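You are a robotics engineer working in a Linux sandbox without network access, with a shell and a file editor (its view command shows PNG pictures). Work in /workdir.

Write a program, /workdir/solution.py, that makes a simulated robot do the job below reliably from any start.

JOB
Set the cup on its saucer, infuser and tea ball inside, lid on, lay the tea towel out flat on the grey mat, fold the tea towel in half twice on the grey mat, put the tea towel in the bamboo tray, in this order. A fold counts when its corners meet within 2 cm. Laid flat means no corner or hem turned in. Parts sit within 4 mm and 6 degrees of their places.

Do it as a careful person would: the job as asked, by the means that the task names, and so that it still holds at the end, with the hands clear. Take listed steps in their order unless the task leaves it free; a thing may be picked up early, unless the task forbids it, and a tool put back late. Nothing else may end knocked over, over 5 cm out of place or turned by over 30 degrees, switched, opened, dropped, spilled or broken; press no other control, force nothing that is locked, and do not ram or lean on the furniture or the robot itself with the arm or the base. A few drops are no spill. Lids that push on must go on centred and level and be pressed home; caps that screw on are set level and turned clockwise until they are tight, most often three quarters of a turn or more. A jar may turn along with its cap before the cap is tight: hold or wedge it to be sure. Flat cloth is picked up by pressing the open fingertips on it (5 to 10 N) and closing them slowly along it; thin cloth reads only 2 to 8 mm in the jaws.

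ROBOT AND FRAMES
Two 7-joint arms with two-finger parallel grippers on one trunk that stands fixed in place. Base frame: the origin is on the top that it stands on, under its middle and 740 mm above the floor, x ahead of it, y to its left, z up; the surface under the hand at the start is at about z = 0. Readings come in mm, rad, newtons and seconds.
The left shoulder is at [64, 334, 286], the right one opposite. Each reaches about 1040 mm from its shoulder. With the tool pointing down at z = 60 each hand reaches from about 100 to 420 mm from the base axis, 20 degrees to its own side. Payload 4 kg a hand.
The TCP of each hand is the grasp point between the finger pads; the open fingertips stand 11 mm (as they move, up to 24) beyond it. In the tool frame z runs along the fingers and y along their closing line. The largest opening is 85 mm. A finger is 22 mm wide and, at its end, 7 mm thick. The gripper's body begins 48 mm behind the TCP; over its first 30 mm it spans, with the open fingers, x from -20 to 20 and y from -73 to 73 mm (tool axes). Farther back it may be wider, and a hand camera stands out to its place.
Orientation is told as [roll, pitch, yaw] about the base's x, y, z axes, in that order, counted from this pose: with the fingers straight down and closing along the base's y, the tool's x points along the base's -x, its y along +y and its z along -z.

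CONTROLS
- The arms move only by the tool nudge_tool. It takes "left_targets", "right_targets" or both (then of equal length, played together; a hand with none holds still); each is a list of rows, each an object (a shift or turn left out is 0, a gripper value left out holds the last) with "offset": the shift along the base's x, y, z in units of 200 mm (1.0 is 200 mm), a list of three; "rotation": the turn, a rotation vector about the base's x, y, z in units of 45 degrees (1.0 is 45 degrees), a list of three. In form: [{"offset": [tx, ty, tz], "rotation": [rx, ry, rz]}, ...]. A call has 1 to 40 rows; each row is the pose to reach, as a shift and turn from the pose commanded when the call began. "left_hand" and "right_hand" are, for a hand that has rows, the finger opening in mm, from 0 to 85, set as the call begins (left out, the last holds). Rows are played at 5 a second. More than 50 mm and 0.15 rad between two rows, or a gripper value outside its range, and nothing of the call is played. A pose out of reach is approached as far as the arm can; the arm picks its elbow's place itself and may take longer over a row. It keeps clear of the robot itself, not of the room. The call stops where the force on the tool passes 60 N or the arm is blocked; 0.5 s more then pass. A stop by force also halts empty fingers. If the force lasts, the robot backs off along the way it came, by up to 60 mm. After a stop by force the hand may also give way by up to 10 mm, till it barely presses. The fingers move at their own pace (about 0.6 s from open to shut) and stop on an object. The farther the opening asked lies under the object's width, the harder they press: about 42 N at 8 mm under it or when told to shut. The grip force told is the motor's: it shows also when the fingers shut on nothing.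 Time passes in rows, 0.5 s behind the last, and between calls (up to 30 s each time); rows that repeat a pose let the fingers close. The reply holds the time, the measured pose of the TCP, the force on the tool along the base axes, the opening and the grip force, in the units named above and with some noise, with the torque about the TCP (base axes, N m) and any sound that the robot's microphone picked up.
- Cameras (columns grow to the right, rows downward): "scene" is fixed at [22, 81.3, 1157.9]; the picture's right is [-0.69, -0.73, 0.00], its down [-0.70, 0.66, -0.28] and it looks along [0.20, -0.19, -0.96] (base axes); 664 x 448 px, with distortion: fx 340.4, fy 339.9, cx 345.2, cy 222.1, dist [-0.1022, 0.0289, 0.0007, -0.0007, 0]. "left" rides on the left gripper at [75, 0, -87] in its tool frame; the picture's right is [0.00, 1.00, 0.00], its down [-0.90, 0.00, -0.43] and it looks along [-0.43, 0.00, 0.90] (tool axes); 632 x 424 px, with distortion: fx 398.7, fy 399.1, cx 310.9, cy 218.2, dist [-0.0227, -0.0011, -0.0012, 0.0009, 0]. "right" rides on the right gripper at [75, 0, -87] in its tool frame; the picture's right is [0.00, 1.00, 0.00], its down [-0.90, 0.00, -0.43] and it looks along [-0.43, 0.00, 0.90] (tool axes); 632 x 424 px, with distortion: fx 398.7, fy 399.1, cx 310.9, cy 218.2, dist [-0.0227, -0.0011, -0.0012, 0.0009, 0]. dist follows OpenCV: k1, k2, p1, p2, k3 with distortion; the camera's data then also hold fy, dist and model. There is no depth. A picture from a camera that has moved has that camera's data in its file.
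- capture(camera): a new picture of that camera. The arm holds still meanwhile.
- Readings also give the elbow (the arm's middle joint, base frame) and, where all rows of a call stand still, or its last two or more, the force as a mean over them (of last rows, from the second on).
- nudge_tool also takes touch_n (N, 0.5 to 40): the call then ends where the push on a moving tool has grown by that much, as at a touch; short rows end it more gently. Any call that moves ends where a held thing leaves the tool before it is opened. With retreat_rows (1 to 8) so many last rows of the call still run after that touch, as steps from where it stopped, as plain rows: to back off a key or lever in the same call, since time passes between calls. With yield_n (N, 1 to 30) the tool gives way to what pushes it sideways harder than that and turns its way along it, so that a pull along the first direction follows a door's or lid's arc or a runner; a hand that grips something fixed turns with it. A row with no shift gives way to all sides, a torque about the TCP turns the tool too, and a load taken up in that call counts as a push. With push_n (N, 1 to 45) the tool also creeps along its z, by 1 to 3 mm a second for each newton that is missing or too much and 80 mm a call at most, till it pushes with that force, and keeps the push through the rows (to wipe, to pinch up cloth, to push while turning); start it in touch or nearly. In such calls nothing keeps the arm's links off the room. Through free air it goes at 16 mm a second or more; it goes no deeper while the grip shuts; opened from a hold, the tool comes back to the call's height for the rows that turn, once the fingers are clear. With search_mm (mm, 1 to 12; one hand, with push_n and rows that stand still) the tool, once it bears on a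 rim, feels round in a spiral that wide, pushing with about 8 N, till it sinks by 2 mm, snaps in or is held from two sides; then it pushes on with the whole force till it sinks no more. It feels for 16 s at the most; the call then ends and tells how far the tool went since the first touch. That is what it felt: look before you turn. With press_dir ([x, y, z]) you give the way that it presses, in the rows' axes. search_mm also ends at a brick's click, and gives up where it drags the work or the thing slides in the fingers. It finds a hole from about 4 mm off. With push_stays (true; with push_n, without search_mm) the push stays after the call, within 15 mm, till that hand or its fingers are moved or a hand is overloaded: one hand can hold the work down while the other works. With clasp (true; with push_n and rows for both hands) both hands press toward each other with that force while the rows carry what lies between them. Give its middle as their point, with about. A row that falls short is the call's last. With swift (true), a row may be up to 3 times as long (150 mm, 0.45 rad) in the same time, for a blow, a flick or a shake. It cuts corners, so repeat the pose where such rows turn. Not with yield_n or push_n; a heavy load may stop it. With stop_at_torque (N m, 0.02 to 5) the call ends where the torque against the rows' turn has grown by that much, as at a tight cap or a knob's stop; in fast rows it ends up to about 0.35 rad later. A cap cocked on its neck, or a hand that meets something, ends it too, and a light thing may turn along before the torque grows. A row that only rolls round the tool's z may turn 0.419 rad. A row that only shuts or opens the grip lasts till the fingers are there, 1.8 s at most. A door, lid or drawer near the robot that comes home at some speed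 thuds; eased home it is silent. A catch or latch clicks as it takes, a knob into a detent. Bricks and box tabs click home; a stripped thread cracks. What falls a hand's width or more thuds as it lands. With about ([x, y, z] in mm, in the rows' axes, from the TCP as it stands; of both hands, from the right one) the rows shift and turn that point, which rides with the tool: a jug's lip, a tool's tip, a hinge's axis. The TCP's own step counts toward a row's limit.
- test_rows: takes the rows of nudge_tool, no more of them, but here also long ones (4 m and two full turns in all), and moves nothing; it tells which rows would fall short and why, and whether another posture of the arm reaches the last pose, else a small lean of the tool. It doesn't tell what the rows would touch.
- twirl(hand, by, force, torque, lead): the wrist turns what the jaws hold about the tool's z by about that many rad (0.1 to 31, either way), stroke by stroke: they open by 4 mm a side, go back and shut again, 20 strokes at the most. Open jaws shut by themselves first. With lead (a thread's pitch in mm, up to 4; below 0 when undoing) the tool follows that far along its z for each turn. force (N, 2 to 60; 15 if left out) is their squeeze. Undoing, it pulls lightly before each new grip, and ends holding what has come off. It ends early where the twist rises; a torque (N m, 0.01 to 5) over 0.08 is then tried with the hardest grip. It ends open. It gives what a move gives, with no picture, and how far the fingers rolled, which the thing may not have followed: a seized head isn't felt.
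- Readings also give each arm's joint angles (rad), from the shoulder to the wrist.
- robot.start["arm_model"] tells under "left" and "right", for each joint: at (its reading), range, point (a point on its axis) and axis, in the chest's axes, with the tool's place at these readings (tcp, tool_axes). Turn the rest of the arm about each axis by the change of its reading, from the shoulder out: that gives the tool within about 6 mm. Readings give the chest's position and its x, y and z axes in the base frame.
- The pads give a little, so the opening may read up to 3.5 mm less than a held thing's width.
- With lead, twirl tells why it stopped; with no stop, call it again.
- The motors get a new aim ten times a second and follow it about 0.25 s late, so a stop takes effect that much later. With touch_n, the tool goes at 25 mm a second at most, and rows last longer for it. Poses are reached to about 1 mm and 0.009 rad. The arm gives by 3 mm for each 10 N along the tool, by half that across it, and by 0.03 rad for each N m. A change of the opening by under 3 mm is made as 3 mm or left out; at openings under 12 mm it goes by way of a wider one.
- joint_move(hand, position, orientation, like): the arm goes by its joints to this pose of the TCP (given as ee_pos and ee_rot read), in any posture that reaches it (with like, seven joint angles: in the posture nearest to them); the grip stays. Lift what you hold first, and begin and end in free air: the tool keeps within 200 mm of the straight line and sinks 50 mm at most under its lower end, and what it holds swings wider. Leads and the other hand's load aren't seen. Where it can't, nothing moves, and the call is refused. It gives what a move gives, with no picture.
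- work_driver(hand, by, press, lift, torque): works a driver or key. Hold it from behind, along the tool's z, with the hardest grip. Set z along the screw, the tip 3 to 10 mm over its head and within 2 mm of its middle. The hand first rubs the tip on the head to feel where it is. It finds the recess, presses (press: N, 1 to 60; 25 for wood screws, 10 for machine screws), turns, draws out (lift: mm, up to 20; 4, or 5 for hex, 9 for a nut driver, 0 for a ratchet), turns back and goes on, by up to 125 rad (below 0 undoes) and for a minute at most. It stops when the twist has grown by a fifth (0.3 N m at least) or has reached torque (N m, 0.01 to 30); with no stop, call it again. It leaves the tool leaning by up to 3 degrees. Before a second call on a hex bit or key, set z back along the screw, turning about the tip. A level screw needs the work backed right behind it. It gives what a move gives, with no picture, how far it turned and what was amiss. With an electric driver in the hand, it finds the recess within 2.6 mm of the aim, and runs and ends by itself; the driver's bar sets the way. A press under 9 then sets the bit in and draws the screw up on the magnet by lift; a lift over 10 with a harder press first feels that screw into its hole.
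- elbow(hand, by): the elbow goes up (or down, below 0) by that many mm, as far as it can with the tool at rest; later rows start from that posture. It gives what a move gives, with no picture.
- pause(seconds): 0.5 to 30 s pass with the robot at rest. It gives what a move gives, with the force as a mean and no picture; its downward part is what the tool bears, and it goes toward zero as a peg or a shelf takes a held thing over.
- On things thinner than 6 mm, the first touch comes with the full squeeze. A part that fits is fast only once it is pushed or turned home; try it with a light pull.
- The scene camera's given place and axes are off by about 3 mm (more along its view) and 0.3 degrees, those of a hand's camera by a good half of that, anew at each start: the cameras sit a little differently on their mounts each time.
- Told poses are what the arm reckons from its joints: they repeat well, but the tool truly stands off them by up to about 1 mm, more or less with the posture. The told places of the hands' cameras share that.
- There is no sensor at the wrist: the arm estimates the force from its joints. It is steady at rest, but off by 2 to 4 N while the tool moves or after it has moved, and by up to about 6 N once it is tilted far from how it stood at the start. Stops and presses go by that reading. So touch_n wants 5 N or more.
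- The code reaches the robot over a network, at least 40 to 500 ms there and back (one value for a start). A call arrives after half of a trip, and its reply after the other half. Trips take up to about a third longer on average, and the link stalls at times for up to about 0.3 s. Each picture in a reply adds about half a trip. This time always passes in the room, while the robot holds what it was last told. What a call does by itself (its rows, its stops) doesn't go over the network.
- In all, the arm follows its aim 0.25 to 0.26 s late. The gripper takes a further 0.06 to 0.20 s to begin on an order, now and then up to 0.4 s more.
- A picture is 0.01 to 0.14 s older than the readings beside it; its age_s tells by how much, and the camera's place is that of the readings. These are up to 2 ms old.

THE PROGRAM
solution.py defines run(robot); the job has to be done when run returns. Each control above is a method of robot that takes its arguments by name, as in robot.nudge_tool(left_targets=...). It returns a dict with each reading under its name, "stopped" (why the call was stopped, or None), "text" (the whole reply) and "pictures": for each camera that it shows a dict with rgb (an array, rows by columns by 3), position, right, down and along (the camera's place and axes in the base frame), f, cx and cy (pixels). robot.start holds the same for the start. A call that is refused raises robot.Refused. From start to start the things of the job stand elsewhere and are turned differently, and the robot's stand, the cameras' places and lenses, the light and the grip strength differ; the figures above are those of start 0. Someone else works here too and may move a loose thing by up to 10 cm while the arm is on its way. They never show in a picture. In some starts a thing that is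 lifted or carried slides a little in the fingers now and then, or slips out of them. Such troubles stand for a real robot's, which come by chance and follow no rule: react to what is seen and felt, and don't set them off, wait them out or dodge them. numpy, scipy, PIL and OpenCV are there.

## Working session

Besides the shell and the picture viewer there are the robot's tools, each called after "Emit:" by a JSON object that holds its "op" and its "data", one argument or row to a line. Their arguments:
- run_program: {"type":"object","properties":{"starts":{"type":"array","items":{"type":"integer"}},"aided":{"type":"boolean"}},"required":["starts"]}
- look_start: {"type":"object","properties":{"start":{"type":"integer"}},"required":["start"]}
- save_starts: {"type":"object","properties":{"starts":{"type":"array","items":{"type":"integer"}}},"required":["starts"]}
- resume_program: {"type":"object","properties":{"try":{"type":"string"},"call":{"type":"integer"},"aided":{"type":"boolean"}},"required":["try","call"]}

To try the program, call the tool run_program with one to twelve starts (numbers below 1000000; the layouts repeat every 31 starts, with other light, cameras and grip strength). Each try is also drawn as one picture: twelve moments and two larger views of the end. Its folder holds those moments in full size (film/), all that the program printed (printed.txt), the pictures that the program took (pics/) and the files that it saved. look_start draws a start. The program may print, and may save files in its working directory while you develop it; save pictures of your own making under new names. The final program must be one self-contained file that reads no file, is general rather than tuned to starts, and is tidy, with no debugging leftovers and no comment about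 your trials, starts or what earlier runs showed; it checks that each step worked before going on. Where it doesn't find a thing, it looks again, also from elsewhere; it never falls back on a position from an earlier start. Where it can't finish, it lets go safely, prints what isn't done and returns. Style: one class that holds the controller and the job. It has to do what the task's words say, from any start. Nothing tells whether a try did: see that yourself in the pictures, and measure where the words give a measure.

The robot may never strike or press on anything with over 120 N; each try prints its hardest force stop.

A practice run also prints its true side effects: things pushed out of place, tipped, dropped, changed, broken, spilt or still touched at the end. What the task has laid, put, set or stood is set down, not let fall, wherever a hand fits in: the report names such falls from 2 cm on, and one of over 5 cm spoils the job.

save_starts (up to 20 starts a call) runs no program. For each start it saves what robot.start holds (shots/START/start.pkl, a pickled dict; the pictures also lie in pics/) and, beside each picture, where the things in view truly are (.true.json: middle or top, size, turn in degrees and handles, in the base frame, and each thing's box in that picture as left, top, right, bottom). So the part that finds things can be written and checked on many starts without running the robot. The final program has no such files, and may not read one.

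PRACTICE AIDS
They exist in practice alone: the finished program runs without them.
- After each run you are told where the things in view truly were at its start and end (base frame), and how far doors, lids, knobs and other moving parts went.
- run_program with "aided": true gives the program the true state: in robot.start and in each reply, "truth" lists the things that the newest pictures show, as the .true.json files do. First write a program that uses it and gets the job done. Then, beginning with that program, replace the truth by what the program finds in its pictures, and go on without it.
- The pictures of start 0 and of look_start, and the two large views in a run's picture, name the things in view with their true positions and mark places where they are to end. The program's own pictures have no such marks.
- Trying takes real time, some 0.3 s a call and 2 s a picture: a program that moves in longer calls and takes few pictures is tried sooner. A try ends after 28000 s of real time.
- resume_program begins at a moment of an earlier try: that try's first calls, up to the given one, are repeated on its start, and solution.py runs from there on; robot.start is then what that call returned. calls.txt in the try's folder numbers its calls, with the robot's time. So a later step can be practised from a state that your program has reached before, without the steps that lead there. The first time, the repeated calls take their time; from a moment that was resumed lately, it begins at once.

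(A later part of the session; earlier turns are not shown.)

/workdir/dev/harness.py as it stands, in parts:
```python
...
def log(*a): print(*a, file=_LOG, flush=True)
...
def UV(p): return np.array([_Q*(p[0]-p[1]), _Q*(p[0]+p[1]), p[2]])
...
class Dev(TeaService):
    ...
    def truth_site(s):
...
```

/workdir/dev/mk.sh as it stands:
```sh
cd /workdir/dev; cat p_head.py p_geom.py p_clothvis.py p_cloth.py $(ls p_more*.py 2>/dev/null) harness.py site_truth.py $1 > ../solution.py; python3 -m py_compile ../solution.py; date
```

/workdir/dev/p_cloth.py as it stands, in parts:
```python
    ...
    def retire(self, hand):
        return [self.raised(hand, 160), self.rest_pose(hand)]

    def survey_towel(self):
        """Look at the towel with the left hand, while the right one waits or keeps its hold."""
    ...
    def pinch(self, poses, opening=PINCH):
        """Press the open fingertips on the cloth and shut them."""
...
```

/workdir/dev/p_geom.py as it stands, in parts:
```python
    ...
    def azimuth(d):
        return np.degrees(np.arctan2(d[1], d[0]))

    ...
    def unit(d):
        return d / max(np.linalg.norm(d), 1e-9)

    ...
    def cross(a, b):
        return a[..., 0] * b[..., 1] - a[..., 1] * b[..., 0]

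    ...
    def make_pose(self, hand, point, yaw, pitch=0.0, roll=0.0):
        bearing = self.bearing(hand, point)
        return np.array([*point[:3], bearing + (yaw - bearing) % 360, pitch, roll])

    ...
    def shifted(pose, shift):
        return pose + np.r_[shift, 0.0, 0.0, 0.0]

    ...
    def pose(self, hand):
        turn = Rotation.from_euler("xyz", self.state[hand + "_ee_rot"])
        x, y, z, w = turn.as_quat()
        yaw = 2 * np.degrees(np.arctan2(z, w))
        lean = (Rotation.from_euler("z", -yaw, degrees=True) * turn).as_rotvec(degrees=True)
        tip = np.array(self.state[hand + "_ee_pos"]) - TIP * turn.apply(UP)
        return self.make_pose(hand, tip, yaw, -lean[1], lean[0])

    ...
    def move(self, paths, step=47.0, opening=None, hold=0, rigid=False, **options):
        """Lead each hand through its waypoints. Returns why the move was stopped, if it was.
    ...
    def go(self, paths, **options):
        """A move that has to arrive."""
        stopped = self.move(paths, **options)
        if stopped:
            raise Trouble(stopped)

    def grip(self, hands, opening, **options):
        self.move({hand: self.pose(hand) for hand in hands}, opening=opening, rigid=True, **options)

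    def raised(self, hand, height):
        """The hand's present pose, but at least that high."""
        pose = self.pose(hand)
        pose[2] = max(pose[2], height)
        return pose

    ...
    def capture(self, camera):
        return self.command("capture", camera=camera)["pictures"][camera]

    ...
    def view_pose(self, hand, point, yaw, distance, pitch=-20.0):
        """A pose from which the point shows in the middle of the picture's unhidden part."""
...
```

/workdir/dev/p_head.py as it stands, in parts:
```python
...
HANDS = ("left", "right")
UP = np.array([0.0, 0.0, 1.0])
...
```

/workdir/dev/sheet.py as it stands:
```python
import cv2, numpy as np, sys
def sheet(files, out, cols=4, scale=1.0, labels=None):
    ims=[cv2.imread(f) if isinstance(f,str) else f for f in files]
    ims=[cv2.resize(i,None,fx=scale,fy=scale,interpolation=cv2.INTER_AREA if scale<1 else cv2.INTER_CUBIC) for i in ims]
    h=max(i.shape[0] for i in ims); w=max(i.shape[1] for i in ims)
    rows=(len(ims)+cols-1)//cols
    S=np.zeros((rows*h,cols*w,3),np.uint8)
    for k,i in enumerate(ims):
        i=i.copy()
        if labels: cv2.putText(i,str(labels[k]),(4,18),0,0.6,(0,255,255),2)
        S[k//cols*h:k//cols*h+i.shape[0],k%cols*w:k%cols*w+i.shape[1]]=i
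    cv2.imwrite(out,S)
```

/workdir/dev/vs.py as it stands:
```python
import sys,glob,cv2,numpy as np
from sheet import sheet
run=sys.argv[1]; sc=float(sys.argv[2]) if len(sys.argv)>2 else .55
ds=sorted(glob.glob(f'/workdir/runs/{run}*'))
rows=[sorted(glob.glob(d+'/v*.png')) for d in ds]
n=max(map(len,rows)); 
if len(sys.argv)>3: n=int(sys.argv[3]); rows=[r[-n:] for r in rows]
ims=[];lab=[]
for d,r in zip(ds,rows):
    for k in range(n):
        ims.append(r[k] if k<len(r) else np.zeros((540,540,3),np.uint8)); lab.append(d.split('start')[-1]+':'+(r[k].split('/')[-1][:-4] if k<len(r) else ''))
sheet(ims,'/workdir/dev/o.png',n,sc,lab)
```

Emit:
{"op": "run_program", "data": {
  "starts": [1,4,5,6,7,10,24,30],
  "aided": true
}}

```text
start 1: the program ran to its end; ended at 157 s after 57 calls; force stops 0; side effects: none; picture: runs/009_start1/film.png
truly, at the start (base frame, mm): wooden saucer middle [117.0, -133.0, 8.0], turned -60.0 degrees; tall tea cup middle [160.0, 39.0, 39.0], turned 42.0 degrees; tea infuser middle [99.0, 108.0, 29.0], turned 42.0 degrees; tea ball middle [170.0, 171.0, 16.0], turned 42.0 degrees; tea cup lid middle [231.0, 103.0, 19.0], turned 42.0 degrees; tea towel middle [531.0, -667.0, 18.0], its own corners [[549.0, -780.0, 1.0], [497.0, -696.0, 3.0], [507.0, -511.0, 1.0], [498.0, -713.0, 6.0]], 20% lying open; grey mat top [300.0, -223.0, 0.0], turned 135.0 degrees; towel basket top [629.0, -344.0, 4.0], turned 134.0 degrees; bamboo tray middle [629.0, -344.0, 14.0], turned 134.0 degrees
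truly, at the end (base frame, mm): wooden saucer middle [117.0, -133.0, 8.0], turned -60.0 degrees; tall tea cup middle [160.0, 39.0, 39.0], turned 42.0 degrees; tea infuser middle [99.0, 108.0, 29.0], turned 42.0 degrees; tea ball middle [170.0, 171.0, 16.0], turned 42.0 degrees; tea cup lid middle [231.0, 103.0, 19.0], turned 42.0 degrees; tea towel middle [338.0, -199.0, 2.0], its own corners [[332.0, 15.0, 1.0], [529.0, -194.0, 1.0], [331.0, -421.0, 16.0], [125.0, -218.0, 15.0]], 91% lying open; grey mat top [300.0, -223.0, 0.0], turned 135.0 degrees; towel basket top [629.0, -344.0, 4.0], turned 134.0 degrees; bamboo tray middle [629.0, -344.0, 14.0], turned 134.0 degrees
EXC y", line 746, in run
    try: experiment(s)
         ~~~~~~~~~~^^^
  File "solution.py", line 774, in experiment
    s.spread_towel()
    ~~~~~~~~~~~~~~^^
  File "solution.py", line 674, in spread_towel
    raise Trouble("the towel does not lie flat")
<run_path>.Trouble: the towel does not lie flat

start 4: the program ran to its end; ended at 359 s after 127 calls; force stops 0; side effects: none; picture: runs/009_start4/film.png
truly, at the start (base frame, mm): wooden saucer middle [97.0, -142.0, 8.0], turned 165.0 degrees; tall tea cup middle [191.0, 7.0, 39.0], turned 44.0 degrees; tea infuser middle [127.0, 74.0, 29.0], turned 44.0 degrees; tea ball middle [196.0, 139.0, 16.0], turned 44.0 degrees; tea cup lid middle [260.0, 73.0, 19.0], turned 44.0 degrees; tea towel middle [512.0, -586.0, 18.0], its own corners [[546.0, -692.0, 4.0], [526.0, -596.0, 1.0], [499.0, -438.0, 1.0], [518.0, -614.0, 33.0]], 21% lying open; grey mat top [300.0, -223.0, 0.0], turned 135.0 degrees; towel basket top [612.0, -324.0, 4.0], turned 136.0 degrees; bamboo tray middle [612.0, -324.0, 14.0], turned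 136.0 degrees
truly, at the end (base frame, mm): wooden saucer middle [97.0, -142.0, 8.0], turned 165.0 degrees; tall tea cup middle [191.0, 7.0, 39.0], turned 44.0 degrees; tea infuser middle [127.0, 74.0, 29.0], turned 44.0 degrees; tea ball middle [196.0, 139.0, 16.0], turned 44.0 degrees; tea cup lid middle [260.0, 73.0, 19.0], turned 44.0 degrees; tea towel middle [338.0, -331.0, 6.0], its own corners [[197.0, -213.0, 31.0], [375.0, -213.0, 1.0], [448.0, -520.0, 7.0], [447.0, -320.0, 29.0]], 48% lying open; grey mat top [300.0, -223.0, 0.0], turned 135.0 degrees; towel basket top [612.0, -324.0, 4.0], turned 136.0 degrees; bamboo tray middle [612.0, -324.0, 14.0], turned 136.0 degrees
EXC y", line 746, in run
    try: experiment(s)
         ~~~~~~~~~~^^^
  File "solution.py", line 774, in experiment
    s.spread_towel()
    ~~~~~~~~~~~~~~^^
  File "solution.py", line 674, in spread_towel
    raise Trouble("the towel does not lie flat")
<run_path>.Trouble: the towel does not lie flat

start 5: the program ran to its end; ended at 237 s after 83 calls; force stops 0; side effects: none; picture: runs/009_start5/film.png
truly, at the start (base frame, mm): wooden saucer middle [135.0, -119.0, 8.0], turned 115.0 degrees; tall tea cup middle [181.0, 44.0, 39.0], turned 46.0 degrees; tea infuser middle [115.0, 108.0, 29.0], turned 46.0 degrees; tea ball middle [180.0, 176.0, 16.0], turned 46.0 degrees; tea cup lid middle [247.0, 113.0, 19.0], turned 46.0 degrees; tea towel middle [475.0, -642.0, 17.0], its own corners [[579.0, -726.0, 1.0], [470.0, -665.0, 1.0], [389.0, -542.0, 1.0], [386.0, -724.0, 1.0]], 32% lying open; grey mat top [300.0, -223.0, 0.0], turned 135.0 degrees; towel basket top [623.0, -352.0, 4.0], turned 133.0 degrees; bamboo tray middle [623.0, -352.0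, 14.0], turned 133.0 degrees
truly, at the end (base frame, mm): wooden saucer middle [135.0, -119.0, 8.0], turned 115.0 degrees; tall tea cup middle [181.0, 44.0, 39.0], turned 46.0 degrees; tea infuser middle [115.0, 108.0, 29.0], turned 46.0 degrees; tea ball middle [180.0, 176.0, 16.0], turned 46.0 degrees; tea cup lid middle [247.0, 113.0, 19.0], turned 46.0 degrees; tea towel middle [405.0, -273.0, 5.0], its own corners [[220.0, -216.0, 18.0], [338.0, -396.0, 3.0], [570.0, -158.0, 1.0], [378.0, -312.0, 3.0]], 40% lying open; grey mat top [300.0, -223.0, 0.0], turned 135.0 degrees; towel basket top [623.0, -352.0, 4.0], turned 133.0 degrees; bamboo tray middle [623.0, -352.0, 14.0], turned 133.0 degrees
EXC y", line 746, in run
    try: experiment(s)
         ~~~~~~~~~~^^^
  File "solution.py", line 774, in experiment
    s.spread_towel()
    ~~~~~~~~~~~~~~^^
  File "solution.py", line 674, in spread_towel
    raise Trouble("the towel does not lie flat")
<run_path>.Trouble: the towel does not lie flat

start 6: the program ran to its end; ended at 272 s after 92 calls; force stops 0; side effects: none; picture: runs/009_start6/film.png
truly, at the start (base frame, mm): wooden saucer middle [67.0, -125.0, 8.0], turned -6.0 degrees; tall tea cup middle [185.0, 30.0, 39.0], turned 49.0 degrees; tea infuser middle [115.0, 90.0, 29.0], turned 49.0 degrees; tea ball middle [178.0, 162.0, 16.0], turned 49.0 degrees; tea cup lid middle [247.0, 101.0, 19.0], turned 49.0 degrees; tea towel middle [524.0, -655.0, 26.0], its own corners [[540.0, -760.0, 10.0], [533.0, -656.0, 1.0], [520.0, -531.0, 1.0], [518.0, -690.0, 40.0]], 18% lying open; grey mat top [300.0, -223.0, 0.0], turned 135.0 degrees; towel basket top [626.0, -335.0, 4.0], turned 133.0 degrees; bamboo tray middle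 [626.0, -335.0, 14.0], turned 133.0 degrees
truly, at the end (base frame, mm): wooden saucer middle [67.0, -125.0, 8.0], turned -6.0 degrees; tall tea cup middle [185.0, 30.0, 39.0], turned 49.0 degrees; tea infuser middle [115.0, 90.0, 29.0], turned 49.0 degrees; tea ball middle [178.0, 162.0, 16.0], turned 49.0 degrees; tea cup lid middle [247.0, 101.0, 19.0], turned 49.0 degrees; tea towel middle [367.0, -200.0, 4.0], its own corners [[328.0, -411.0, 4.0], [173.0, -247.0, 1.0], [388.0, 28.0, 1.0], [562.0, -166.0, 14.0]], 85% lying open; grey mat top [300.0, -223.0, 0.0], turned 135.0 degrees; towel basket top [626.0, -335.0, 4.0], turned 133.0 degrees; bamboo tray middle [626.0, -335.0, 14.0], turned 133.0 degrees
EXC y", line 746, in run
    try: experiment(s)
         ~~~~~~~~~~^^^
  File "solution.py", line 774, in experiment
    s.spread_towel()
    ~~~~~~~~~~~~~~^^
  File "solution.py", line 674, in spread_towel
    raise Trouble("the towel does not lie flat")
<run_path>.Trouble: the towel does not lie flat

start 7: the program ran to its end; ended at 99 s after 52 calls; force stops 0; side effects: none; picture: runs/009_start7/film.png
truly, at the start (base frame, mm): wooden saucer middle [73.0, -134.0, 8.0], turned -56.0 degrees; tall tea cup middle [213.0, 26.0, 39.0], turned 48.0 degrees; tea infuser middle [145.0, 87.0, 29.0], turned 48.0 degrees; tea ball middle [208.0, 158.0, 16.0], turned 48.0 degrees; tea cup lid middle [276.0, 97.0, 19.0], turned 48.0 degrees; tea towel middle [500.0, -614.0, 22.0], its own corners [[539.0, -705.0, 1.0], [477.0, -616.0, 1.0], [482.0, -472.0, 2.0], [453.0, -681.0, 22.0]], 19% lying open; grey mat top [300.0, -223.0, 0.0], turned 135.0 degrees; towel basket top [606.0, -327.0, 4.0], turned 138.0 degrees; bamboo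 tray middle [606.0, -327.0, 14.0], turned 138.0 degrees
truly, at the end (base frame, mm): wooden saucer middle [73.0, -134.0, 8.0], turned -56.0 degrees; tall tea cup middle [213.0, 26.0, 39.0], turned 48.0 degrees; tea infuser middle [145.0, 87.0, 29.0], turned 48.0 degrees; tea ball middle [208.0, 158.0, 16.0], turned 48.0 degrees; tea cup lid middle [276.0, 97.0, 19.0], turned 48.0 degrees; tea towel middle [292.0, -209.0, 5.0], its own corners [[330.0, 5.0, 1.0], [354.0, -187.0, 2.0], [334.0, -367.0, 13.0], [148.0, -195.0, 9.0]], 65% lying open; grey mat top [300.0, -223.0, 0.0], turned 135.0 degrees; towel basket top [606.0, -327.0, 4.0], turned 138.0 degrees; black tray middle [210.0, 89.0, 7.0], turned 138.0 degrees; yellow t-shirt middle [-137.0, 87.0, 32.0], its own corners (two of the hem, then the upper outer ends) [[-76.0, 35.0, 1.0], [-134.0, 80.0, 1.0], [-101.0, 191.0, 1.0], [-152.0, -6.0, 1.0]], the middle of its top edge [-179.0, 163.0, 5.0], 20% lying open
EXC y", line 746, in run
    try: experiment(s)
         ~~~~~~~~~~^^^
  File "solution.py", line 774, in experiment
    s.spread_towel()
    ~~~~~~~~~~~~~~^^
  File "solution.py", line 674, in spread_towel
    raise Trouble("the towel does not lie flat")
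<run_path>.Trouble: the towel does not lie flat

start 10: the program ran to its end; ended at 259 s after 100 calls; force stops 0; side effects: none; picture: runs/009_start10/film.png
truly, at the start (base frame, mm): wooden saucer middle [89.0, -119.0, 8.0], turned -100.0 degrees; tall tea cup middle [209.0, 31.0, 39.0], turned 59.0 degrees; tea infuser middle [131.0, 78.0, 29.0], turned 59.0 degrees; tea ball middle [179.0, 159.0, 16.0], turned 59.0 degrees; tea cup lid middle [258.0, 112.0, 19.0], turned 59.0 degrees; tea towel middle [581.0, -656.0, 18.0], its own corners [[640.0, -762.0, 1.0], [571.0, -669.0, 1.0], [521.0, -505.0, 1.0], [599.0, -690.0, 46.0]], 21% lying open; grey mat top [301.0, -223.0, 0.0], turned 135.0 degrees; towel basket top [621.0, -338.0, 4.0], turned 136.0 degrees; bamboo tray middle [621.0, -338.0, 14.0], turned 136.0 degrees; black tray middle [194.0, 92.0, 7.0], turned 149.0 degrees
truly, at the end (base frame, mm): wooden saucer middle [89.0, -119.0, 8.0], turned -100.0 degrees; tall tea cup middle [209.0, 31.0, 39.0], turned 59.0 degrees; tea infuser middle [131.0, 78.0, 29.0], turned 59.0 degrees; tea ball middle [179.0, 159.0, 16.0], turned 59.0 degrees; tea cup lid middle [258.0, 112.0, 19.0], turned 59.0 degrees; tea towel middle [305.0, -219.0, 4.0], its own corners [[157.0, -203.0, 4.0], [347.0, -366.0, 10.0], [522.0, -203.0, 8.0], [309.0, -18.0, 15.0]], 79% lying open; grey mat top [301.0, -223.0, 0.0], turned 135.0 degrees; towel basket top [626.0, -340.0, 4.0], turned 138.0 degrees; bamboo tray middle [626.0, -340.0, 14.0], turned 138.0 degrees
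EXC y", line 746, in run
    try: experiment(s)
         ~~~~~~~~~~^^^
  File "solution.py", line 774, in experiment
    s.spread_towel()
    ~~~~~~~~~~~~~~^^
  File "solution.py", line 674, in spread_towel
    raise Trouble("the towel does not lie flat")
<run_path>.Trouble: the towel does not lie flat

start 24: the program ran to its end; ended at 340 s after 116 calls; force stops 0; side effects: none; picture: runs/009_start24/film.png
truly, at the start (base frame, mm): wooden saucer middle [113.0, -56.0, 8.0], turned -45.0 degrees; tall tea cup middle [181.0, 75.0, 39.0], turned 44.0 degrees; tea infuser middle [117.0, 141.0, 29.0], turned 44.0 degrees; tea ball middle [186.0, 207.0, 16.0], turned 44.0 degrees; tea cup lid middle [250.0, 141.0, 19.0], turned 44.0 degrees; tea towel middle [510.0, -554.0, 20.0], its own corners [[589.0, -675.0, 1.0], [496.0, -570.0, 1.0], [466.0, -434.0, 1.0], [534.0, -566.0, 44.0]], 19% lying open; grey mat top [301.0, -152.0, 0.0], turned 135.0 degrees; towel basket top [616.0, -257.0, 4.0], turned 133.0 degrees; black tray middle [182.0, 138.0, 7.0], turned 134.0 degrees; bamboo tray middle [616.0, -257.0, 14.0], turned 133.0 degrees
truly, at the end (base frame, mm): wooden saucer middle [113.0, -56.0, 8.0], turned -45.0 degrees; tall tea cup middle [181.0, 75.0, 39.0], turned 44.0 degrees; tea infuser middle [117.0, 141.0, 29.0], turned 44.0 degrees; tea ball middle [186.0, 207.0, 16.0], turned 44.0 degrees; tea cup lid middle [250.0, 141.0, 19.0], turned 44.0 degrees; tea towel middle [346.0, -260.0, 6.0], its own corners [[486.0, -206.0, 15.0], [413.0, -453.0, 1.0], [424.0, -152.0, 8.0], [198.0, -162.0, 3.0]], 49% lying open; grey mat top [301.0, -152.0, 0.0], turned 135.0 degrees; towel basket top [616.0, -257.0, 4.0], turned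 133.0 degrees; bamboo tray middle [616.0, -257.0, 14.0], turned 133.0 degrees
EXC y", line 746, in run
    try: experiment(s)
         ~~~~~~~~~~^^^
  File "solution.py", line 774, in experiment
    s.spread_towel()
    ~~~~~~~~~~~~~~^^
  File "solution.py", line 674, in spread_towel
    raise Trouble("the towel does not lie flat")
<run_path>.Trouble: the towel does not lie flat

start 30: the program ran to its end; ended at 269 s after 91 calls; force stops 0; side effects: none; picture: runs/009_start30/film.png
truly, at the start (base frame, mm): wooden saucer middle [72.0, -138.0, 8.0], turned 92.0 degrees; tall tea cup middle [141.0, 71.0, 39.0], turned 31.0 degrees; tea infuser middle [93.0, 150.0, 29.0], turned 31.0 degrees; tea ball middle [175.0, 199.0, 16.0], turned 31.0 degrees; tea cup lid middle [222.0, 120.0, 19.0], turned 31.0 degrees; tea towel middle [527.0, -610.0, 17.0], its own corners [[578.0, -714.0, 1.0], [507.0, -654.0, 4.0], [507.0, -433.0, 1.0], [470.0, -658.0, 1.0]], 28% lying open; grey mat top [265.0, -187.0, 0.0], turned 135.0 degrees; towel basket top [580.0, -311.0, 4.0], turned 135.0 degrees; bamboo tray middle [580.0, -311.0, 14.0], turned 135.0 degrees
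truly, at the end (base frame, mm): wooden saucer middle [72.0, -138.0, 8.0], turned 92.0 degrees; tall tea cup middle [141.0, 71.0, 39.0], turned 31.0 degrees; tea infuser middle [93.0, 150.0, 29.0], turned 31.0 degrees; tea ball middle [175.0, 199.0, 16.0], turned 31.0 degrees; tea cup lid middle [222.0, 120.0, 19.0], turned 31.0 degrees; tea towel middle [400.0, -182.0, 7.0], its own corners [[357.0, 34.0, 4.0], [556.0, -128.0, 1.0], [310.0, -365.0, 2.0], [444.0, -179.0, 9.0]], 47% lying open; grey mat top [265.0, -187.0, 0.0], turned 135.0 degrees; towel basket top [580.0, -311.0, 4.0], turned 135.0 degrees; bamboo tray middle [580.0, -311.0, 14.0], turned 135.0 degrees
EXC y", line 746, in run
    try: experiment(s)
         ~~~~~~~~~~^^^
  File "solution.py", line 774, in experiment
    s.spread_towel()
    ~~~~~~~~~~~~~~^^
  File "solution.py", line 674, in spread_towel
    raise Trouble("the towel does not lie flat")
<run_path>.Trouble: the towel does not lie flat
```

```bash
cd /workdir/dev; cat > brief.sh <<'E'
for d in /workdir/runs/$1*; do echo "== $(basename $d)"; grep -E "^(>>|<<|!!|   FELL|real|Traceback|.*Error)|cap left|joint_move|elbow" $d/log.txt | grep -v "lies_flat$\|>> pinch\|>> pull_taut\|put_down\|search_towel\|lies_flat False\|>> stretch" | sed -E 's/^#([0-9]+) cap left .*\]\] /#\1:/; s/^#([0-9]+) t=[0-9.]+ (joint_move|elbow).*/#\1:\2/; s/(\.[0-9]{2})[0-9]+/\1/g; s/^(>>|<<) //' | cut -c1-${2:-60} | tr '\n' '|'; echo; done
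E
bash brief.sh 009; python3 vs.py 009 0.45
```

```text
== 009_start1
drag_by_corner|#12:0.32 31.0|pull_taut 428.86|lay_by_diagonal 428.86|#22:0.53 31.0|pull_taut 321.16|lay_by_hem 360.0 321.16|#33:0.84 33.0|pull_taut 277.46|lay_by_hem 300.0 277.46|#45:0.95 17.0|pull_taut 274.80|lay_by_hem 300.0 274.80|#57:0.91 16.0|Traceback (most recent call last):|real 566|
== 009_start10
drag_by_corner|#12:0.45 27.0|pull_taut 435.58|lay_by_diagonal 435.58|#22:0.53 27.0|pull_taut 319.83|lay_by_hem 360.0 319.83|#33:0.76 27.0|drag_by_corner|#41:0.51 22.0|pull_taut 431.49|lay_by_diagonal 431.49|#51:0.47 33.0|pull_taut 416.49|lay_by_diagonal 416.49|#61:0.49 43.0|pull_taut 316.75|lay_by_hem 360.0 316.75|#72:0.92 27.0|drag_by_corner|#80:0.43 45.0|pull_taut 438.73|lay_by_diagonal 438.73|#90:0.54 37.0|pull_taut 237.07|lay_by_hem 300.0 237.07|#100:0.79 25.0|Traceback (most recent call last):|real 995|
== 009_start24
drag_by_corner|#12:0.43 36.0|pull_taut 378.22|lay_by_diagonal 378.22|#22:0.55 29.0|pull_taut 323.81|lay_by_hem 360.0 323.81|#33:0.53 32.0|drag_by_corner|#41:0.59 39.0|pull_taut 423.98|lay_by_diagonal 423.98|#51:0.49 50.0|pull_taut 406.28|lay_by_diagonal 406.28|#61:0.5 51.0|pull_taut 404.38|lay_by_diagonal 404.38|#74:0.5 45.0|drag_by_corner|#82:0.43 35.0|pull_taut 396.55|lay_by_diagonal 396.55|#92:0.48 32.0|pull_taut 386.60|lay_by_diagonal 386.60|#102:0.49 36.0|pull_taut 380.38|lay_by_diagonal 380.38|#115:joint_move|#116:0.49 38.0|Traceback (most recent call last):|real 1409|
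== 009_start30
drag_by_corner|#12:0.43 37.0|pull_taut 440.12|lay_by_diagonal 440.12|#22:0.5 33.0|pull_taut 406.16|lay_by_diagonal 406.16|#32:0.51 33.0|pull_taut 311.70|lay_by_hem 360.0 311.70|#43:0.51 22.0|drag_by_corner|#51:0.46 39.0|!! trouble the towel is not in the fingers|#62:0.48 39.0|drag_by_corner|#70:0.46 22.0|pull_taut 442.74|lay_by_diagonal 442.74|#80:0.51 35.0|pull_taut 333.96|lay_by_hem 360.0 333.96|#91:0.47 25.0|Traceback (most recent call last):|real 1001|
== 009_start4
drag_by_corner|#12:0.32 55.0|pull_taut 397.66|lay_by_diagonal 397.66|#22:0.59 33.0|pull_taut 395.17|lay_by_diagonal 395.17|#32:0.62 33.0|pull_taut 399.31|lay_by_diagonal 399.31|#45:0.59 26.0|drag_by_corner|#53:0.43 26.0|pull_taut 429.22|lay_by_diagonal 429.22|#63:0.49 23.0|pull_taut 428.98|lay_by_diagonal 428.98|#73:0.48 30.0|pull_taut 447.94|lay_by_diagonal 447.94|#86:0.5 24.0|drag_by_corner|#94:0.45 50.0|pull_taut 379.08|lay_by_diagonal 379.08|#104:0.48 46.0|pull_taut 394.46|lay_by_diagonal 394.46|#114:0.47 43.0|pull_taut 392.79|lay_by_diagonal 392.79|#127:0.48 44.0|Traceback (most recent call last):|real 1414|
== 009_start5
drag_by_corner|#12:0.43 36.0|pull_taut 321.27|lay_by_hem 360.0 321.27|#23:0.74 41.0|drag_by_corner|#31:0.49 27.0|pull_taut 424.64|lay_by_diagonal 424.64|#41:0.53 38.0|pull_taut 410.83|lay_by_diagonal 410.83|#51:0.52 37.0|pull_taut 419.84|lay_by_diagonal 419.84|#64:0.51 26.0|drag_by_corner|#72:0.3 37.0|pull_taut 305.30|lay_by_hem 360.0 305.30|#83:0.4 31.0|Traceback (most recent call last):|real 839|
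== 009_start6
drag_by_corner|#12:0.36 40.0|pull_taut 394.47|lay_by_diagonal 394.47|#22:0.57 27.0|pull_taut 369.55|lay_by_hem 360.0 369.55|#33:0.45 28.0|drag_by_corner|#41:0.34 47.0|pull_taut 383.56|lay_by_diagonal 383.56|#51:0.56 30.0|pull_taut 351.85|lay_by_hem 360.0 351.85|#62:joint_move|#63:0.48 29.0|drag_by_corner|#71:0.4 31.0|pull_taut 450.55|lay_by_diagonal 450.55|#81:0.54 22.0|pull_taut 319.46|lay_by_hem 360.0 319.46|#92:0.85 25.0|Traceback (most recent call last):|real 1027|
== 009_start7
drag_by_corner|#12:0.36 34.0|pull_taut 466.34|lay_by_diagonal 466.34|#22:0.51 34.0|pull_taut 246.10|lay_by_hem 300.0 246.10|   FELL SHORT {'left': array([347.5,  91.8, 437.9]), 'right'|#32:0.65 29.0|   FELL SHORT {'left': array([126.3, 327.4, 300. ]), 'right'|   FELL SHORT {'right': array([324.2,  56.6, 369.8])} {'righ|drag_by_corner|   FELL SHORT {'left': array([126.3, 327.4, 300. ])} {'left'|!! trouble fell short|   FELL SHORT {'left': array([347.5,  91.8, 437.9]), 'right'|#39:joint_move|#40:0.65 29.0|   FELL SHORT {'left': array([126.3, 327.4, 300. ]), 'right'|   FELL SHORT {'right': array([332.9,  48.9, 369.8])} {'righ|drag_by_corner|   FELL SHORT {'left': array([126.3, 327.4, 300. ])} {'left'|!! trouble fell short|   FELL SHORT {'left': array([347.5,  91.8, 437.9]), 'right'|#47:joint_move|#48:0.65 29.0|   FELL SHORT {'left': array([126.3, 327.4, 300. ]), 'right'|   FELL SHORT {'right': array([336.3,  51.9, 369.8])} {'righ|Traceback (most recent call last):|real 381|
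```

View /workdir/dev/o.png

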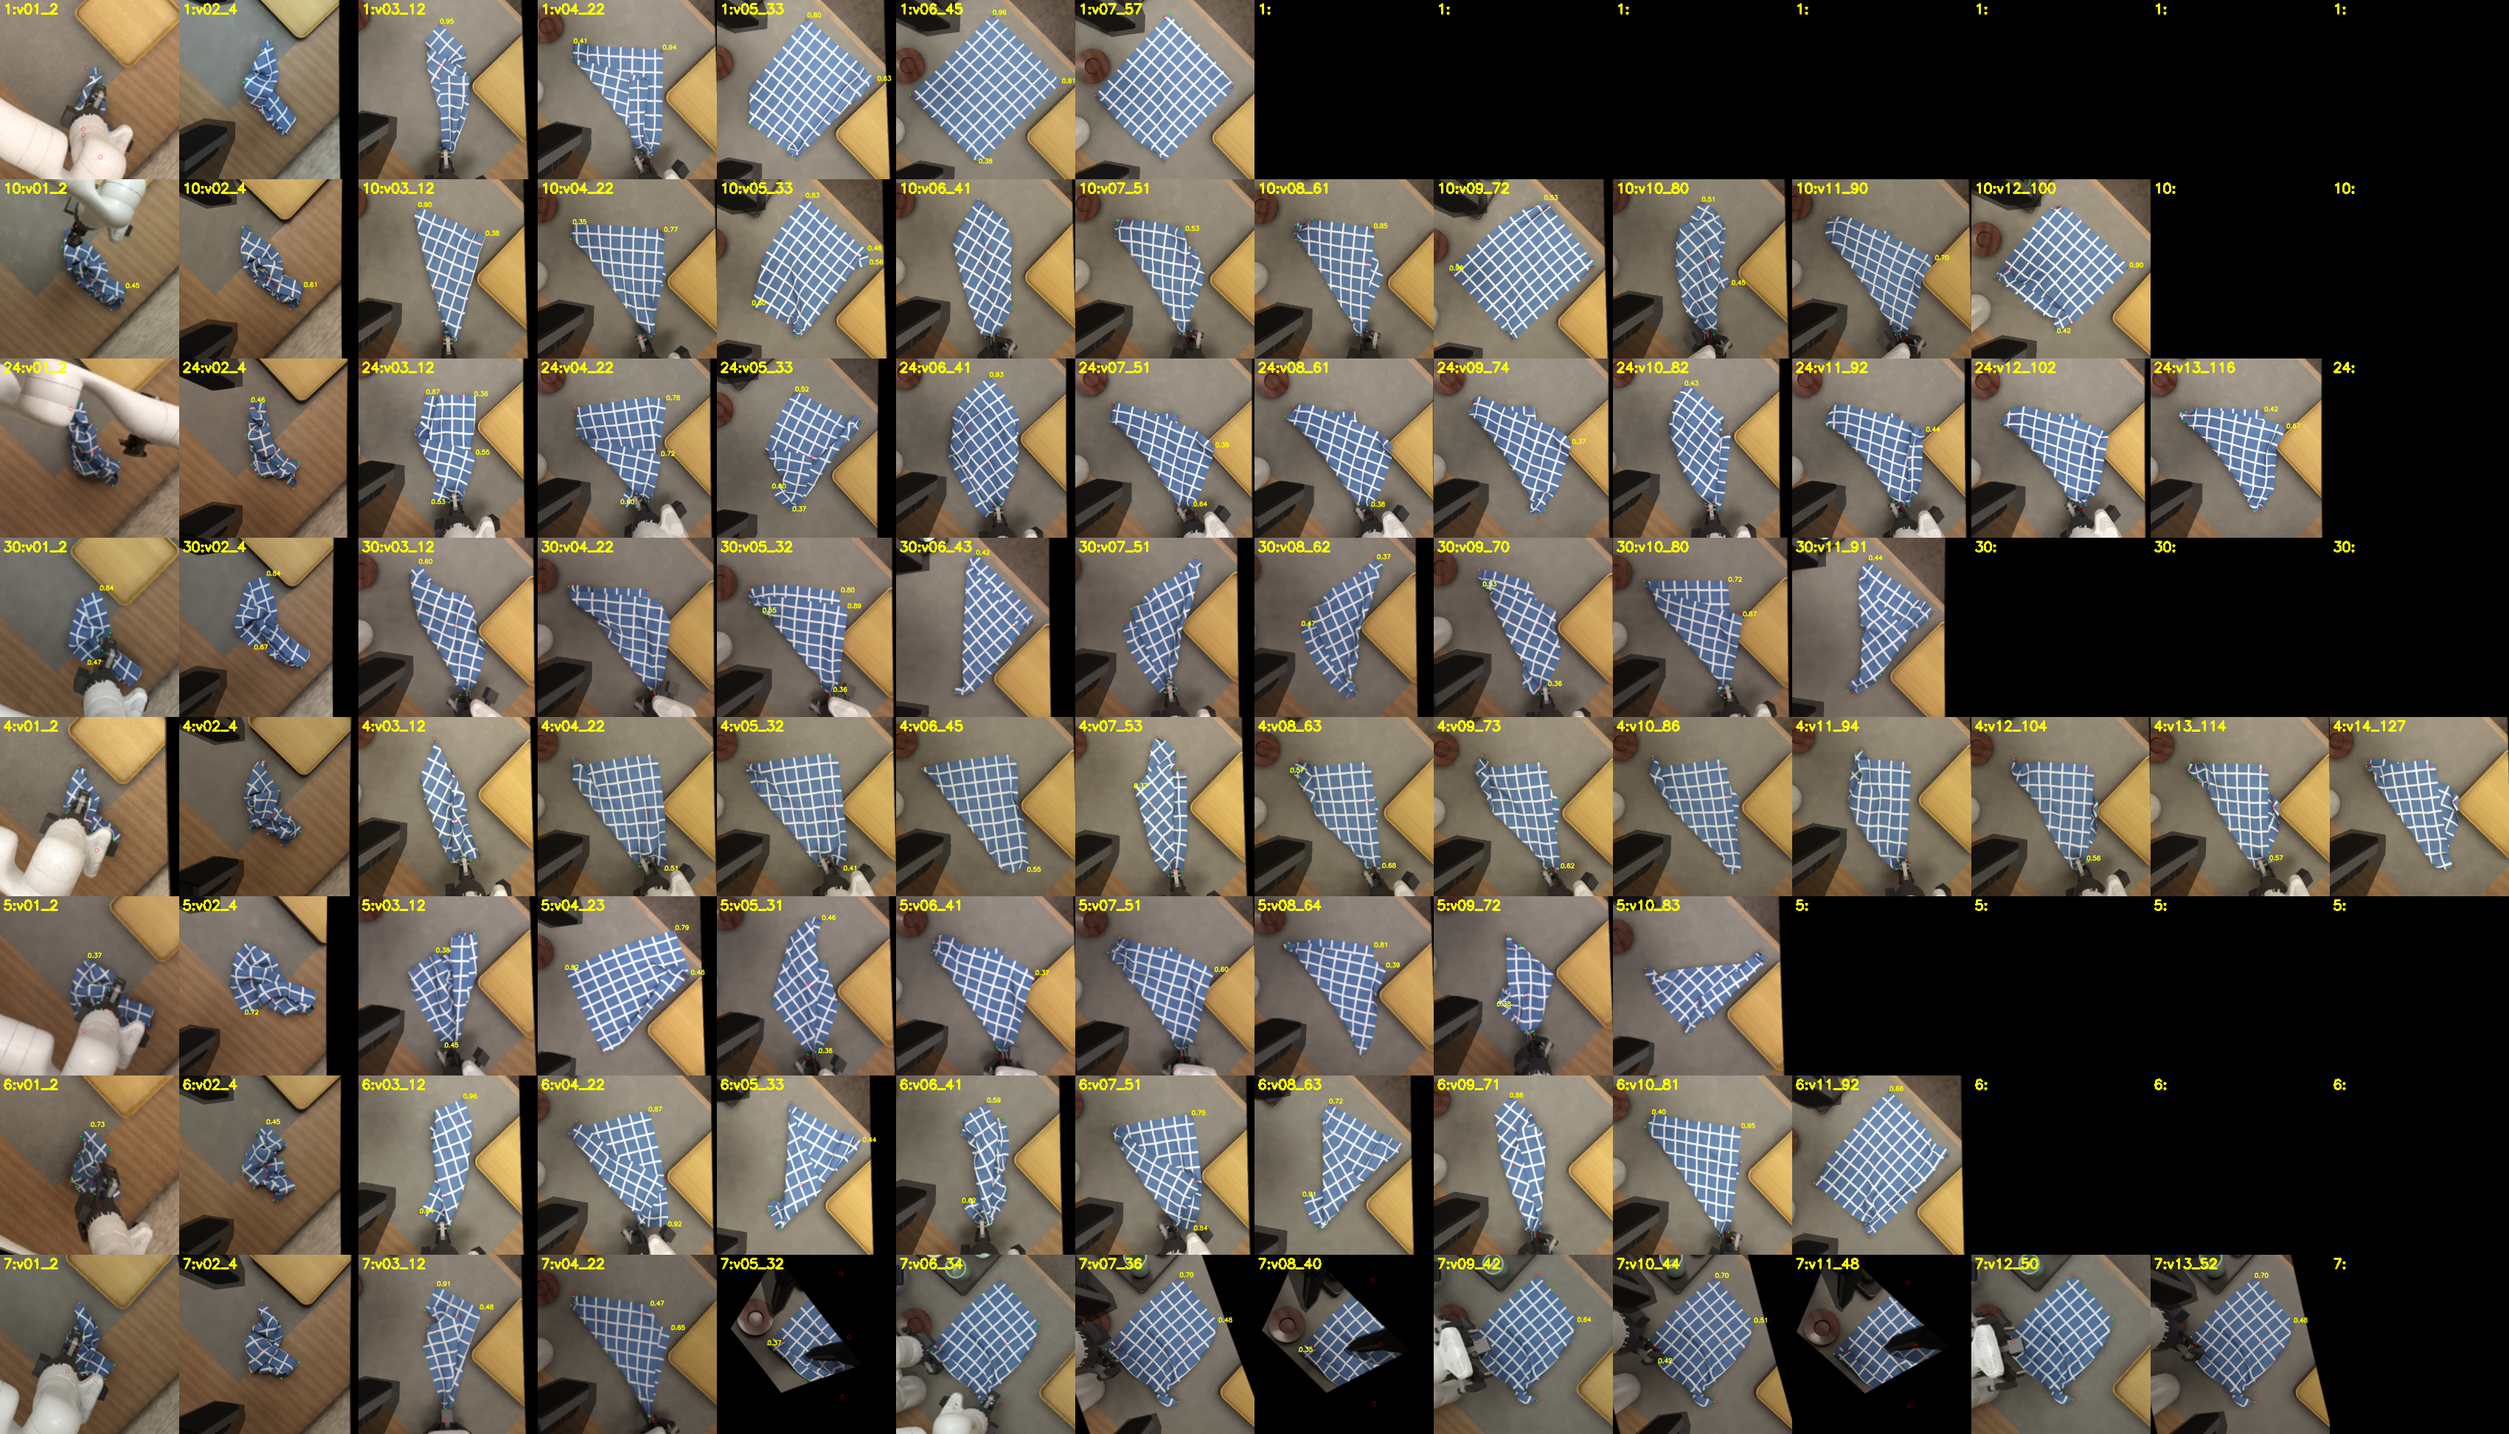

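```bash
cd /workdir/dev; python3 - <<'E'
from sheet import sheet
import glob
f=lambda s,v: glob.glob(f'/workdir/runs/009_start{s}/{v}_*.png')[0]
sheet([f(1,'v05'),f(1,'v06'),f(1,'v07'),f(10,'v05'),f(10,'v09'),f(10,'v12'),f(6,'v11'),f(4,'v04')],'o.png',4,0.9)
E
grep -A1 "t=" ../runs/009_start7/log.txt | sed -n '/#28 /,/#33 /p' | cut -c1-330; grep "#4[2-5] \|#5[2-7] " ../runs/009_start1/log.txt | cut -c1-200; grep -h joint_move ../runs/009*/log.txt | cut -c1-170 | head -3
```

```text
#28 t=77.9  L[247.6 -46.6   5.3] tw119 [0. 1.] w2.5 F[0 1 2] R[484.4 -48.4   4.9] tw338 [-1. -1.] w2.1 F[1 0 0] E[462. -87. 649.]
#29 t=79.1  L[247.4 -46.1   5.1] tw120 [0. 1.] w38.4 F[0 2 2] R[485.1 -47.8   5. ] tw338 [-1. -1.] w38.0 F[ 0  0 -2] E[461. -86. 649.]
#30 t=80.1  L[247.  -46.   65.4] tw120 [0. 0.] w38.4 F[ 1 -1  0] R[485.5 -47.3  65.2] tw338 [-1. -1.] w38.0 F[ 2 -2 -1] E[ 400. -138.  684.]
>> put_down_towel
#31 t=81.3  L[247.3 -46.2  65.3] tw120 [0. 0.] w85.1 F[ 1 -1  0] R[485.6 -47.4  96.2] tw338 [-1. -1.] w85.1 F[0 1 0] E[ 368. -159.  695.]
   FELL SHORT {'left': array([347.5,  91.8, 437.9]), 'right': array([696.3, -32.6, 300. ])} {'left': [1.243, 0.803, -0.309, 1.428, 0.267, 0.96, 0.855], 'right': [-0.387, 0.237, -0.25, 2.351, 0.126, 0.583, 2.609]}
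--
#33 t=82.3  L[247.3 -46.2  65.4] tw120 [0. 0.] w85.1 F[ 1 -1  0] R[485.1 -48.  118.1] tw338 [-1. -1.] w85.1 F[ 0  0 -1] E[ 344. -170.  700.]
#42 t=119.7  L[255.  -45.3   6. ] tw208 [ 0. -0.] w38.4 F[ 1 -1  0] R[524.1 -46.5   5.3] tw150 [-0. -0.] w38.4 F[0 1 0] E[464. -82. 646.]
#43 t=121.7  L[254.1 -46.4  64.4] tw208 [ 0. -0.] w38.4 F[ 0 -1  0] R[523.5 -46.2  65.4] tw150 [-0. -0.] w38.4 F[ 1  0 -1] E[ 400. -116.  681.]
#44 t=124.9  L[348.5  99.9 435.8] tw243 [-23.   7.] w85.1 F[-1 -2  0] R[719.8 -33.4 300.1] tw180 [0. 0.] w85.1 F[-1  0 -1] E[ 424. -130.  675.]
#45 cap left [[245, -64, 17], [535, -66, 13], [538, 278, 4], [248, 276, 1]] 0.95 17.0
#52 t=146.2  L[250.7 322.6 379.3] tw174 [-0.  0.] w2.4 F[1 0 0] R[525.5 321.7 373.9] tw112 [-1. -2.] w2.9 F[ 1  1 -1] E[386.  43. 618.] stopped in row 5 (left hand): the force 
#53 t=149.8  L[256.4 -46.6   4.8] tw217 [-0. -0.] w2.4 F[-1 -1  2] R[520.3 -47.3   5.7] tw147 [-0. -0.] w2.9 F[1 2 1] E[463. -83. 647.]
#54 t=151.3  L[256.  -46.7   5.1] tw217 [0. 0.] w38.4 F[-1 -1  2] R[520.6 -47.4   6.3] tw147 [0. 0.] w37.6 F[0 2 0] E[462. -80. 647.]
#55 t=153.3  L[255.8 -46.6  63.9] tw217 [0. 0.] w38.4 F[ 0 -1  2] R[520.9 -47.1  65.9] tw147 [-0.  0.] w37.6 F[ 1  0 -1] E[ 397. -113.  681.]
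#56 t=156.2  L[348.1  99.2 435.6] tw243 [-23.   7.] w85.1 F[ 0 -1 -1] R[719.9 -33.2 300.2] tw180 [-0.  0.] w85.1 F[0 0 0] E[ 421. -129.  675.]
#57 cap left [[224, 245, 1], [511, 237, 1], [532, -64, 16], [243, -66, 15]] 0.91 16.0
#115 t=339.6 joint_move R[668.8  24.4 300.2] tw180 [-0.  0.] w85.3 F[0 0 0] E[ 402. -135.  683.] [-0.333, 0.335, -0.07, 1.395, 0.024, 1.412, -0.014]
#62 t=185.6 joint_move R[697.5 -33.  299.5] tw180 [ 0. -0.] w85.1 F[ 1  0 -1] E[ 413. -156.  682.] [-0.494, 0.344, -0.087, 1.386, 0.023, 1.415, -0.023]
#39 t=92.0 joint_move R[347.   42.6 334.4] tw172 [-18.  -0.] w85.1 F[1 3 1] E[ 227. -354.  671.] [0.464, -0.415, -0.054, 2.044, 0.026, 1.206, -0.166]
```

View /workdir/dev/o.png

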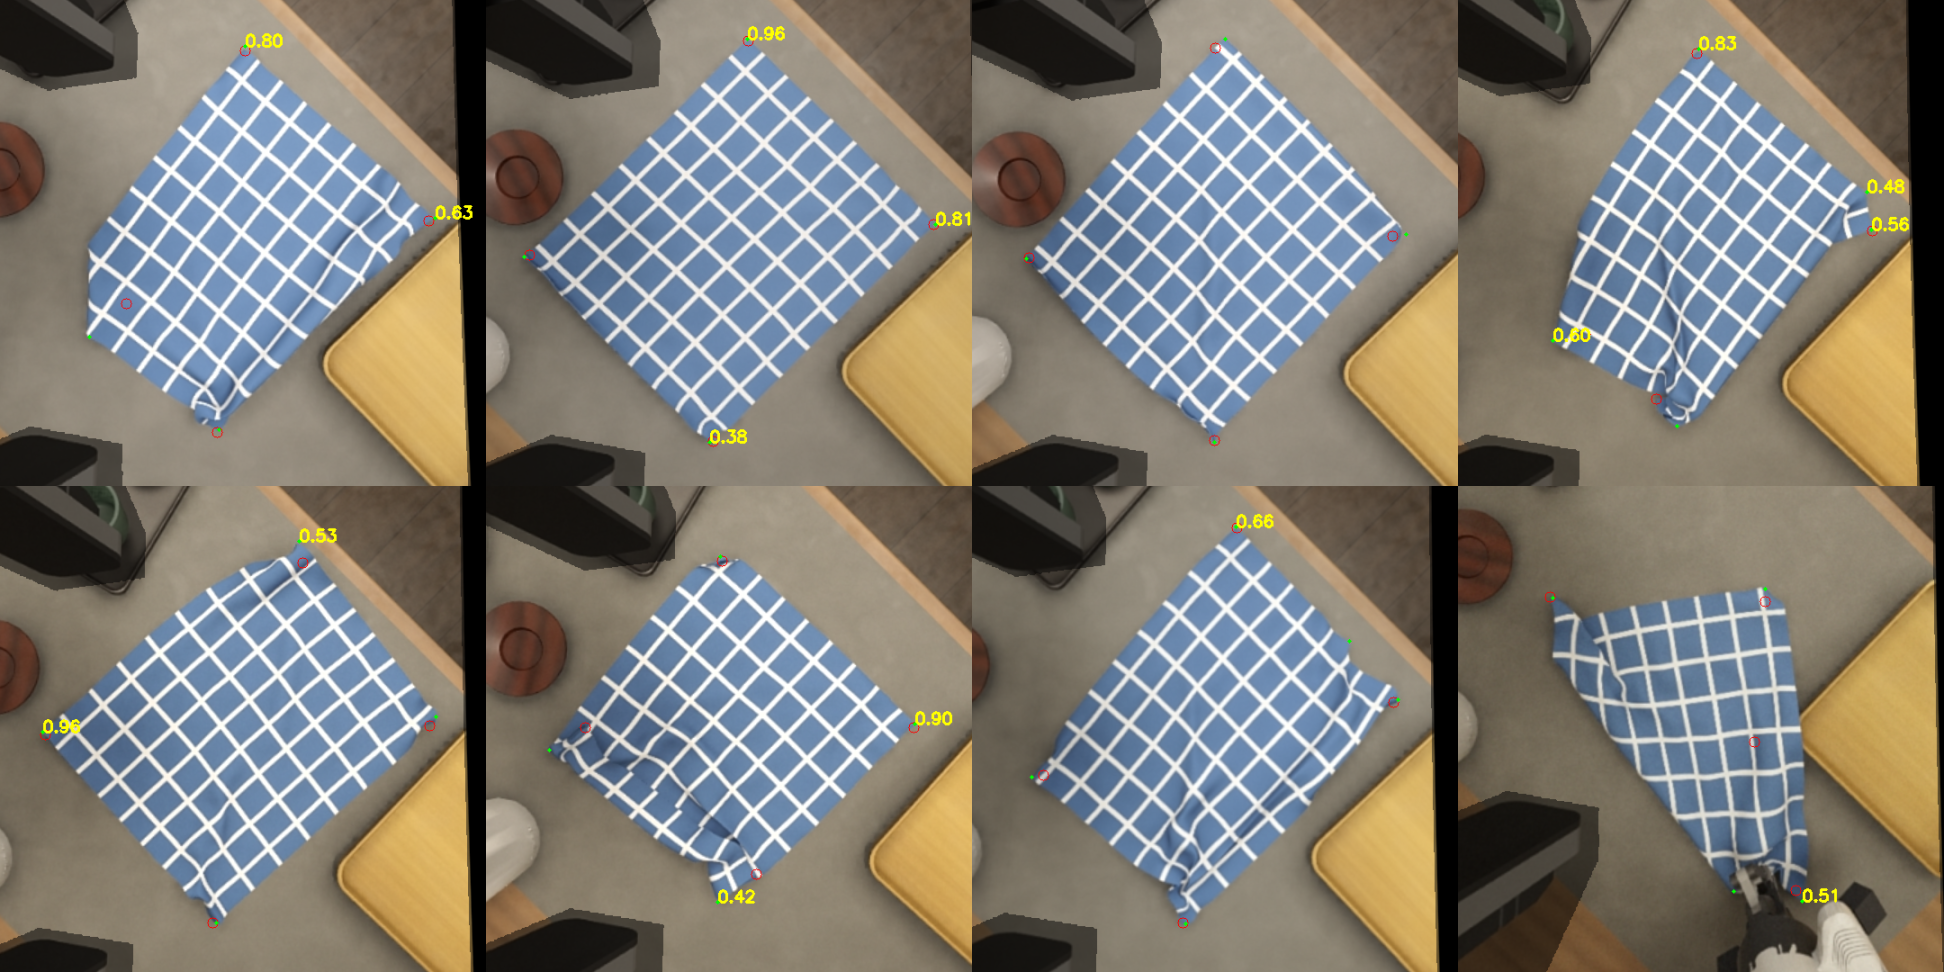

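```bash
cd /workdir/dev; cat > x2.py <<'E'
def tc(s):
    s.capture('scene'); c=np.array(s.things['tea towel']['own_corners'],float); return c
def order(s,c):
    u=np.array([UV(p) for p in c]); i=np.argsort(u[:,1]); lo=sorted(i[:2],key=lambda k:u[k,0]); hi=sorted(i[2:],key=lambda k:u[k,0]); return c[lo],c[hi]
def side(s,hand,p,yaw,d=200,pitch=25):
    s.move({hand:[s.raised(hand,120),s.view_pose(hand,p,yaw,d,pitch)]},opening=85); s.capture(hand)
def experiment(s):
    s.truth_site()
    lo,hi=order(s,tc(s))
    s.move({'left':s.retire('left')})
    side(s,'right',lo[1]+[-20,20,0],135)
    # stroke right corner outward
    d=s.unit(0.5*s.across-s.along); p=lo[1]*[1,1,0]
    yaw=s.make_pose('right',p,s.azimuth(d)+90+180)[3]
    P=lambda t,z: np.r_[p+t*d+z*UP,yaw,0,0]
    s.go({'right':[P(-45,60),P(-45,4)]},opening=0)
    s.go({'right':[P(25,3),P(25,60)]},step=15)
    side(s,'right',lo[1]+[-20,20,0],135)
    s.move({'right':s.retire('right')})
    d=s.unit(-0.3*s.across-s.along); p=lo[0]*[1,1,0]
    yaw=s.make_pose('left',p,135)[3]
    s.go({'left':[P(-45,160),P(-45,4)]},opening=0)
    s.go({'left':[P(20,3),P(20,60)]},step=15)
    s.survey_towel()
    lo,hi=order(s,tc(s))
    # fold 1
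    a=s.unit((lo[1]-lo[0])*[1,1,0]); n=np.cross(UP,a)
    poses={h:s.make_pose(h,(c+sg*14*a+17*n)*[1,1,0],s.azimuth(a)+180) for h,c,sg in zip(HANDS,lo,(1,-1))}
    s.pinch(poses,36)
    lo2,hi=order(s,tc(s))
    st={h:s.pose(h) for h in HANDS}
    def at(h,k,f,z): 
        e=hi[k]*[1,1,0]+(1-2*k)*14*a-20*n; q=st[h].copy(); q[:3]=q[:3]*[1,1,0]*(1-f)+f*e+z*UP; return q
    s.go({h:[at(h,k,f,z) for f,z in((.08,50),(.3,110),(.5,125),(.7,95),(.88,45))] for k,h in enumerate(HANDS)},step=30)
    s.capture('left'); s.capture('right')
    s.go({h:[at(h,k,1,8)] for k,h in enumerate(HANDS)},step=15)
    s.capture('left'); s.capture('right')
    s.grip(HANDS,38); s.capture('left'); s.capture('right')
    s.holding=set(); s.move({h:s.shifted(s.pose(h),70*UP) for h in HANDS}); s.capture('left'); s.capture('right')
    s.survey_towel()
E
bash mk.sh x2.py
```

```text
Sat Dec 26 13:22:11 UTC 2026
```

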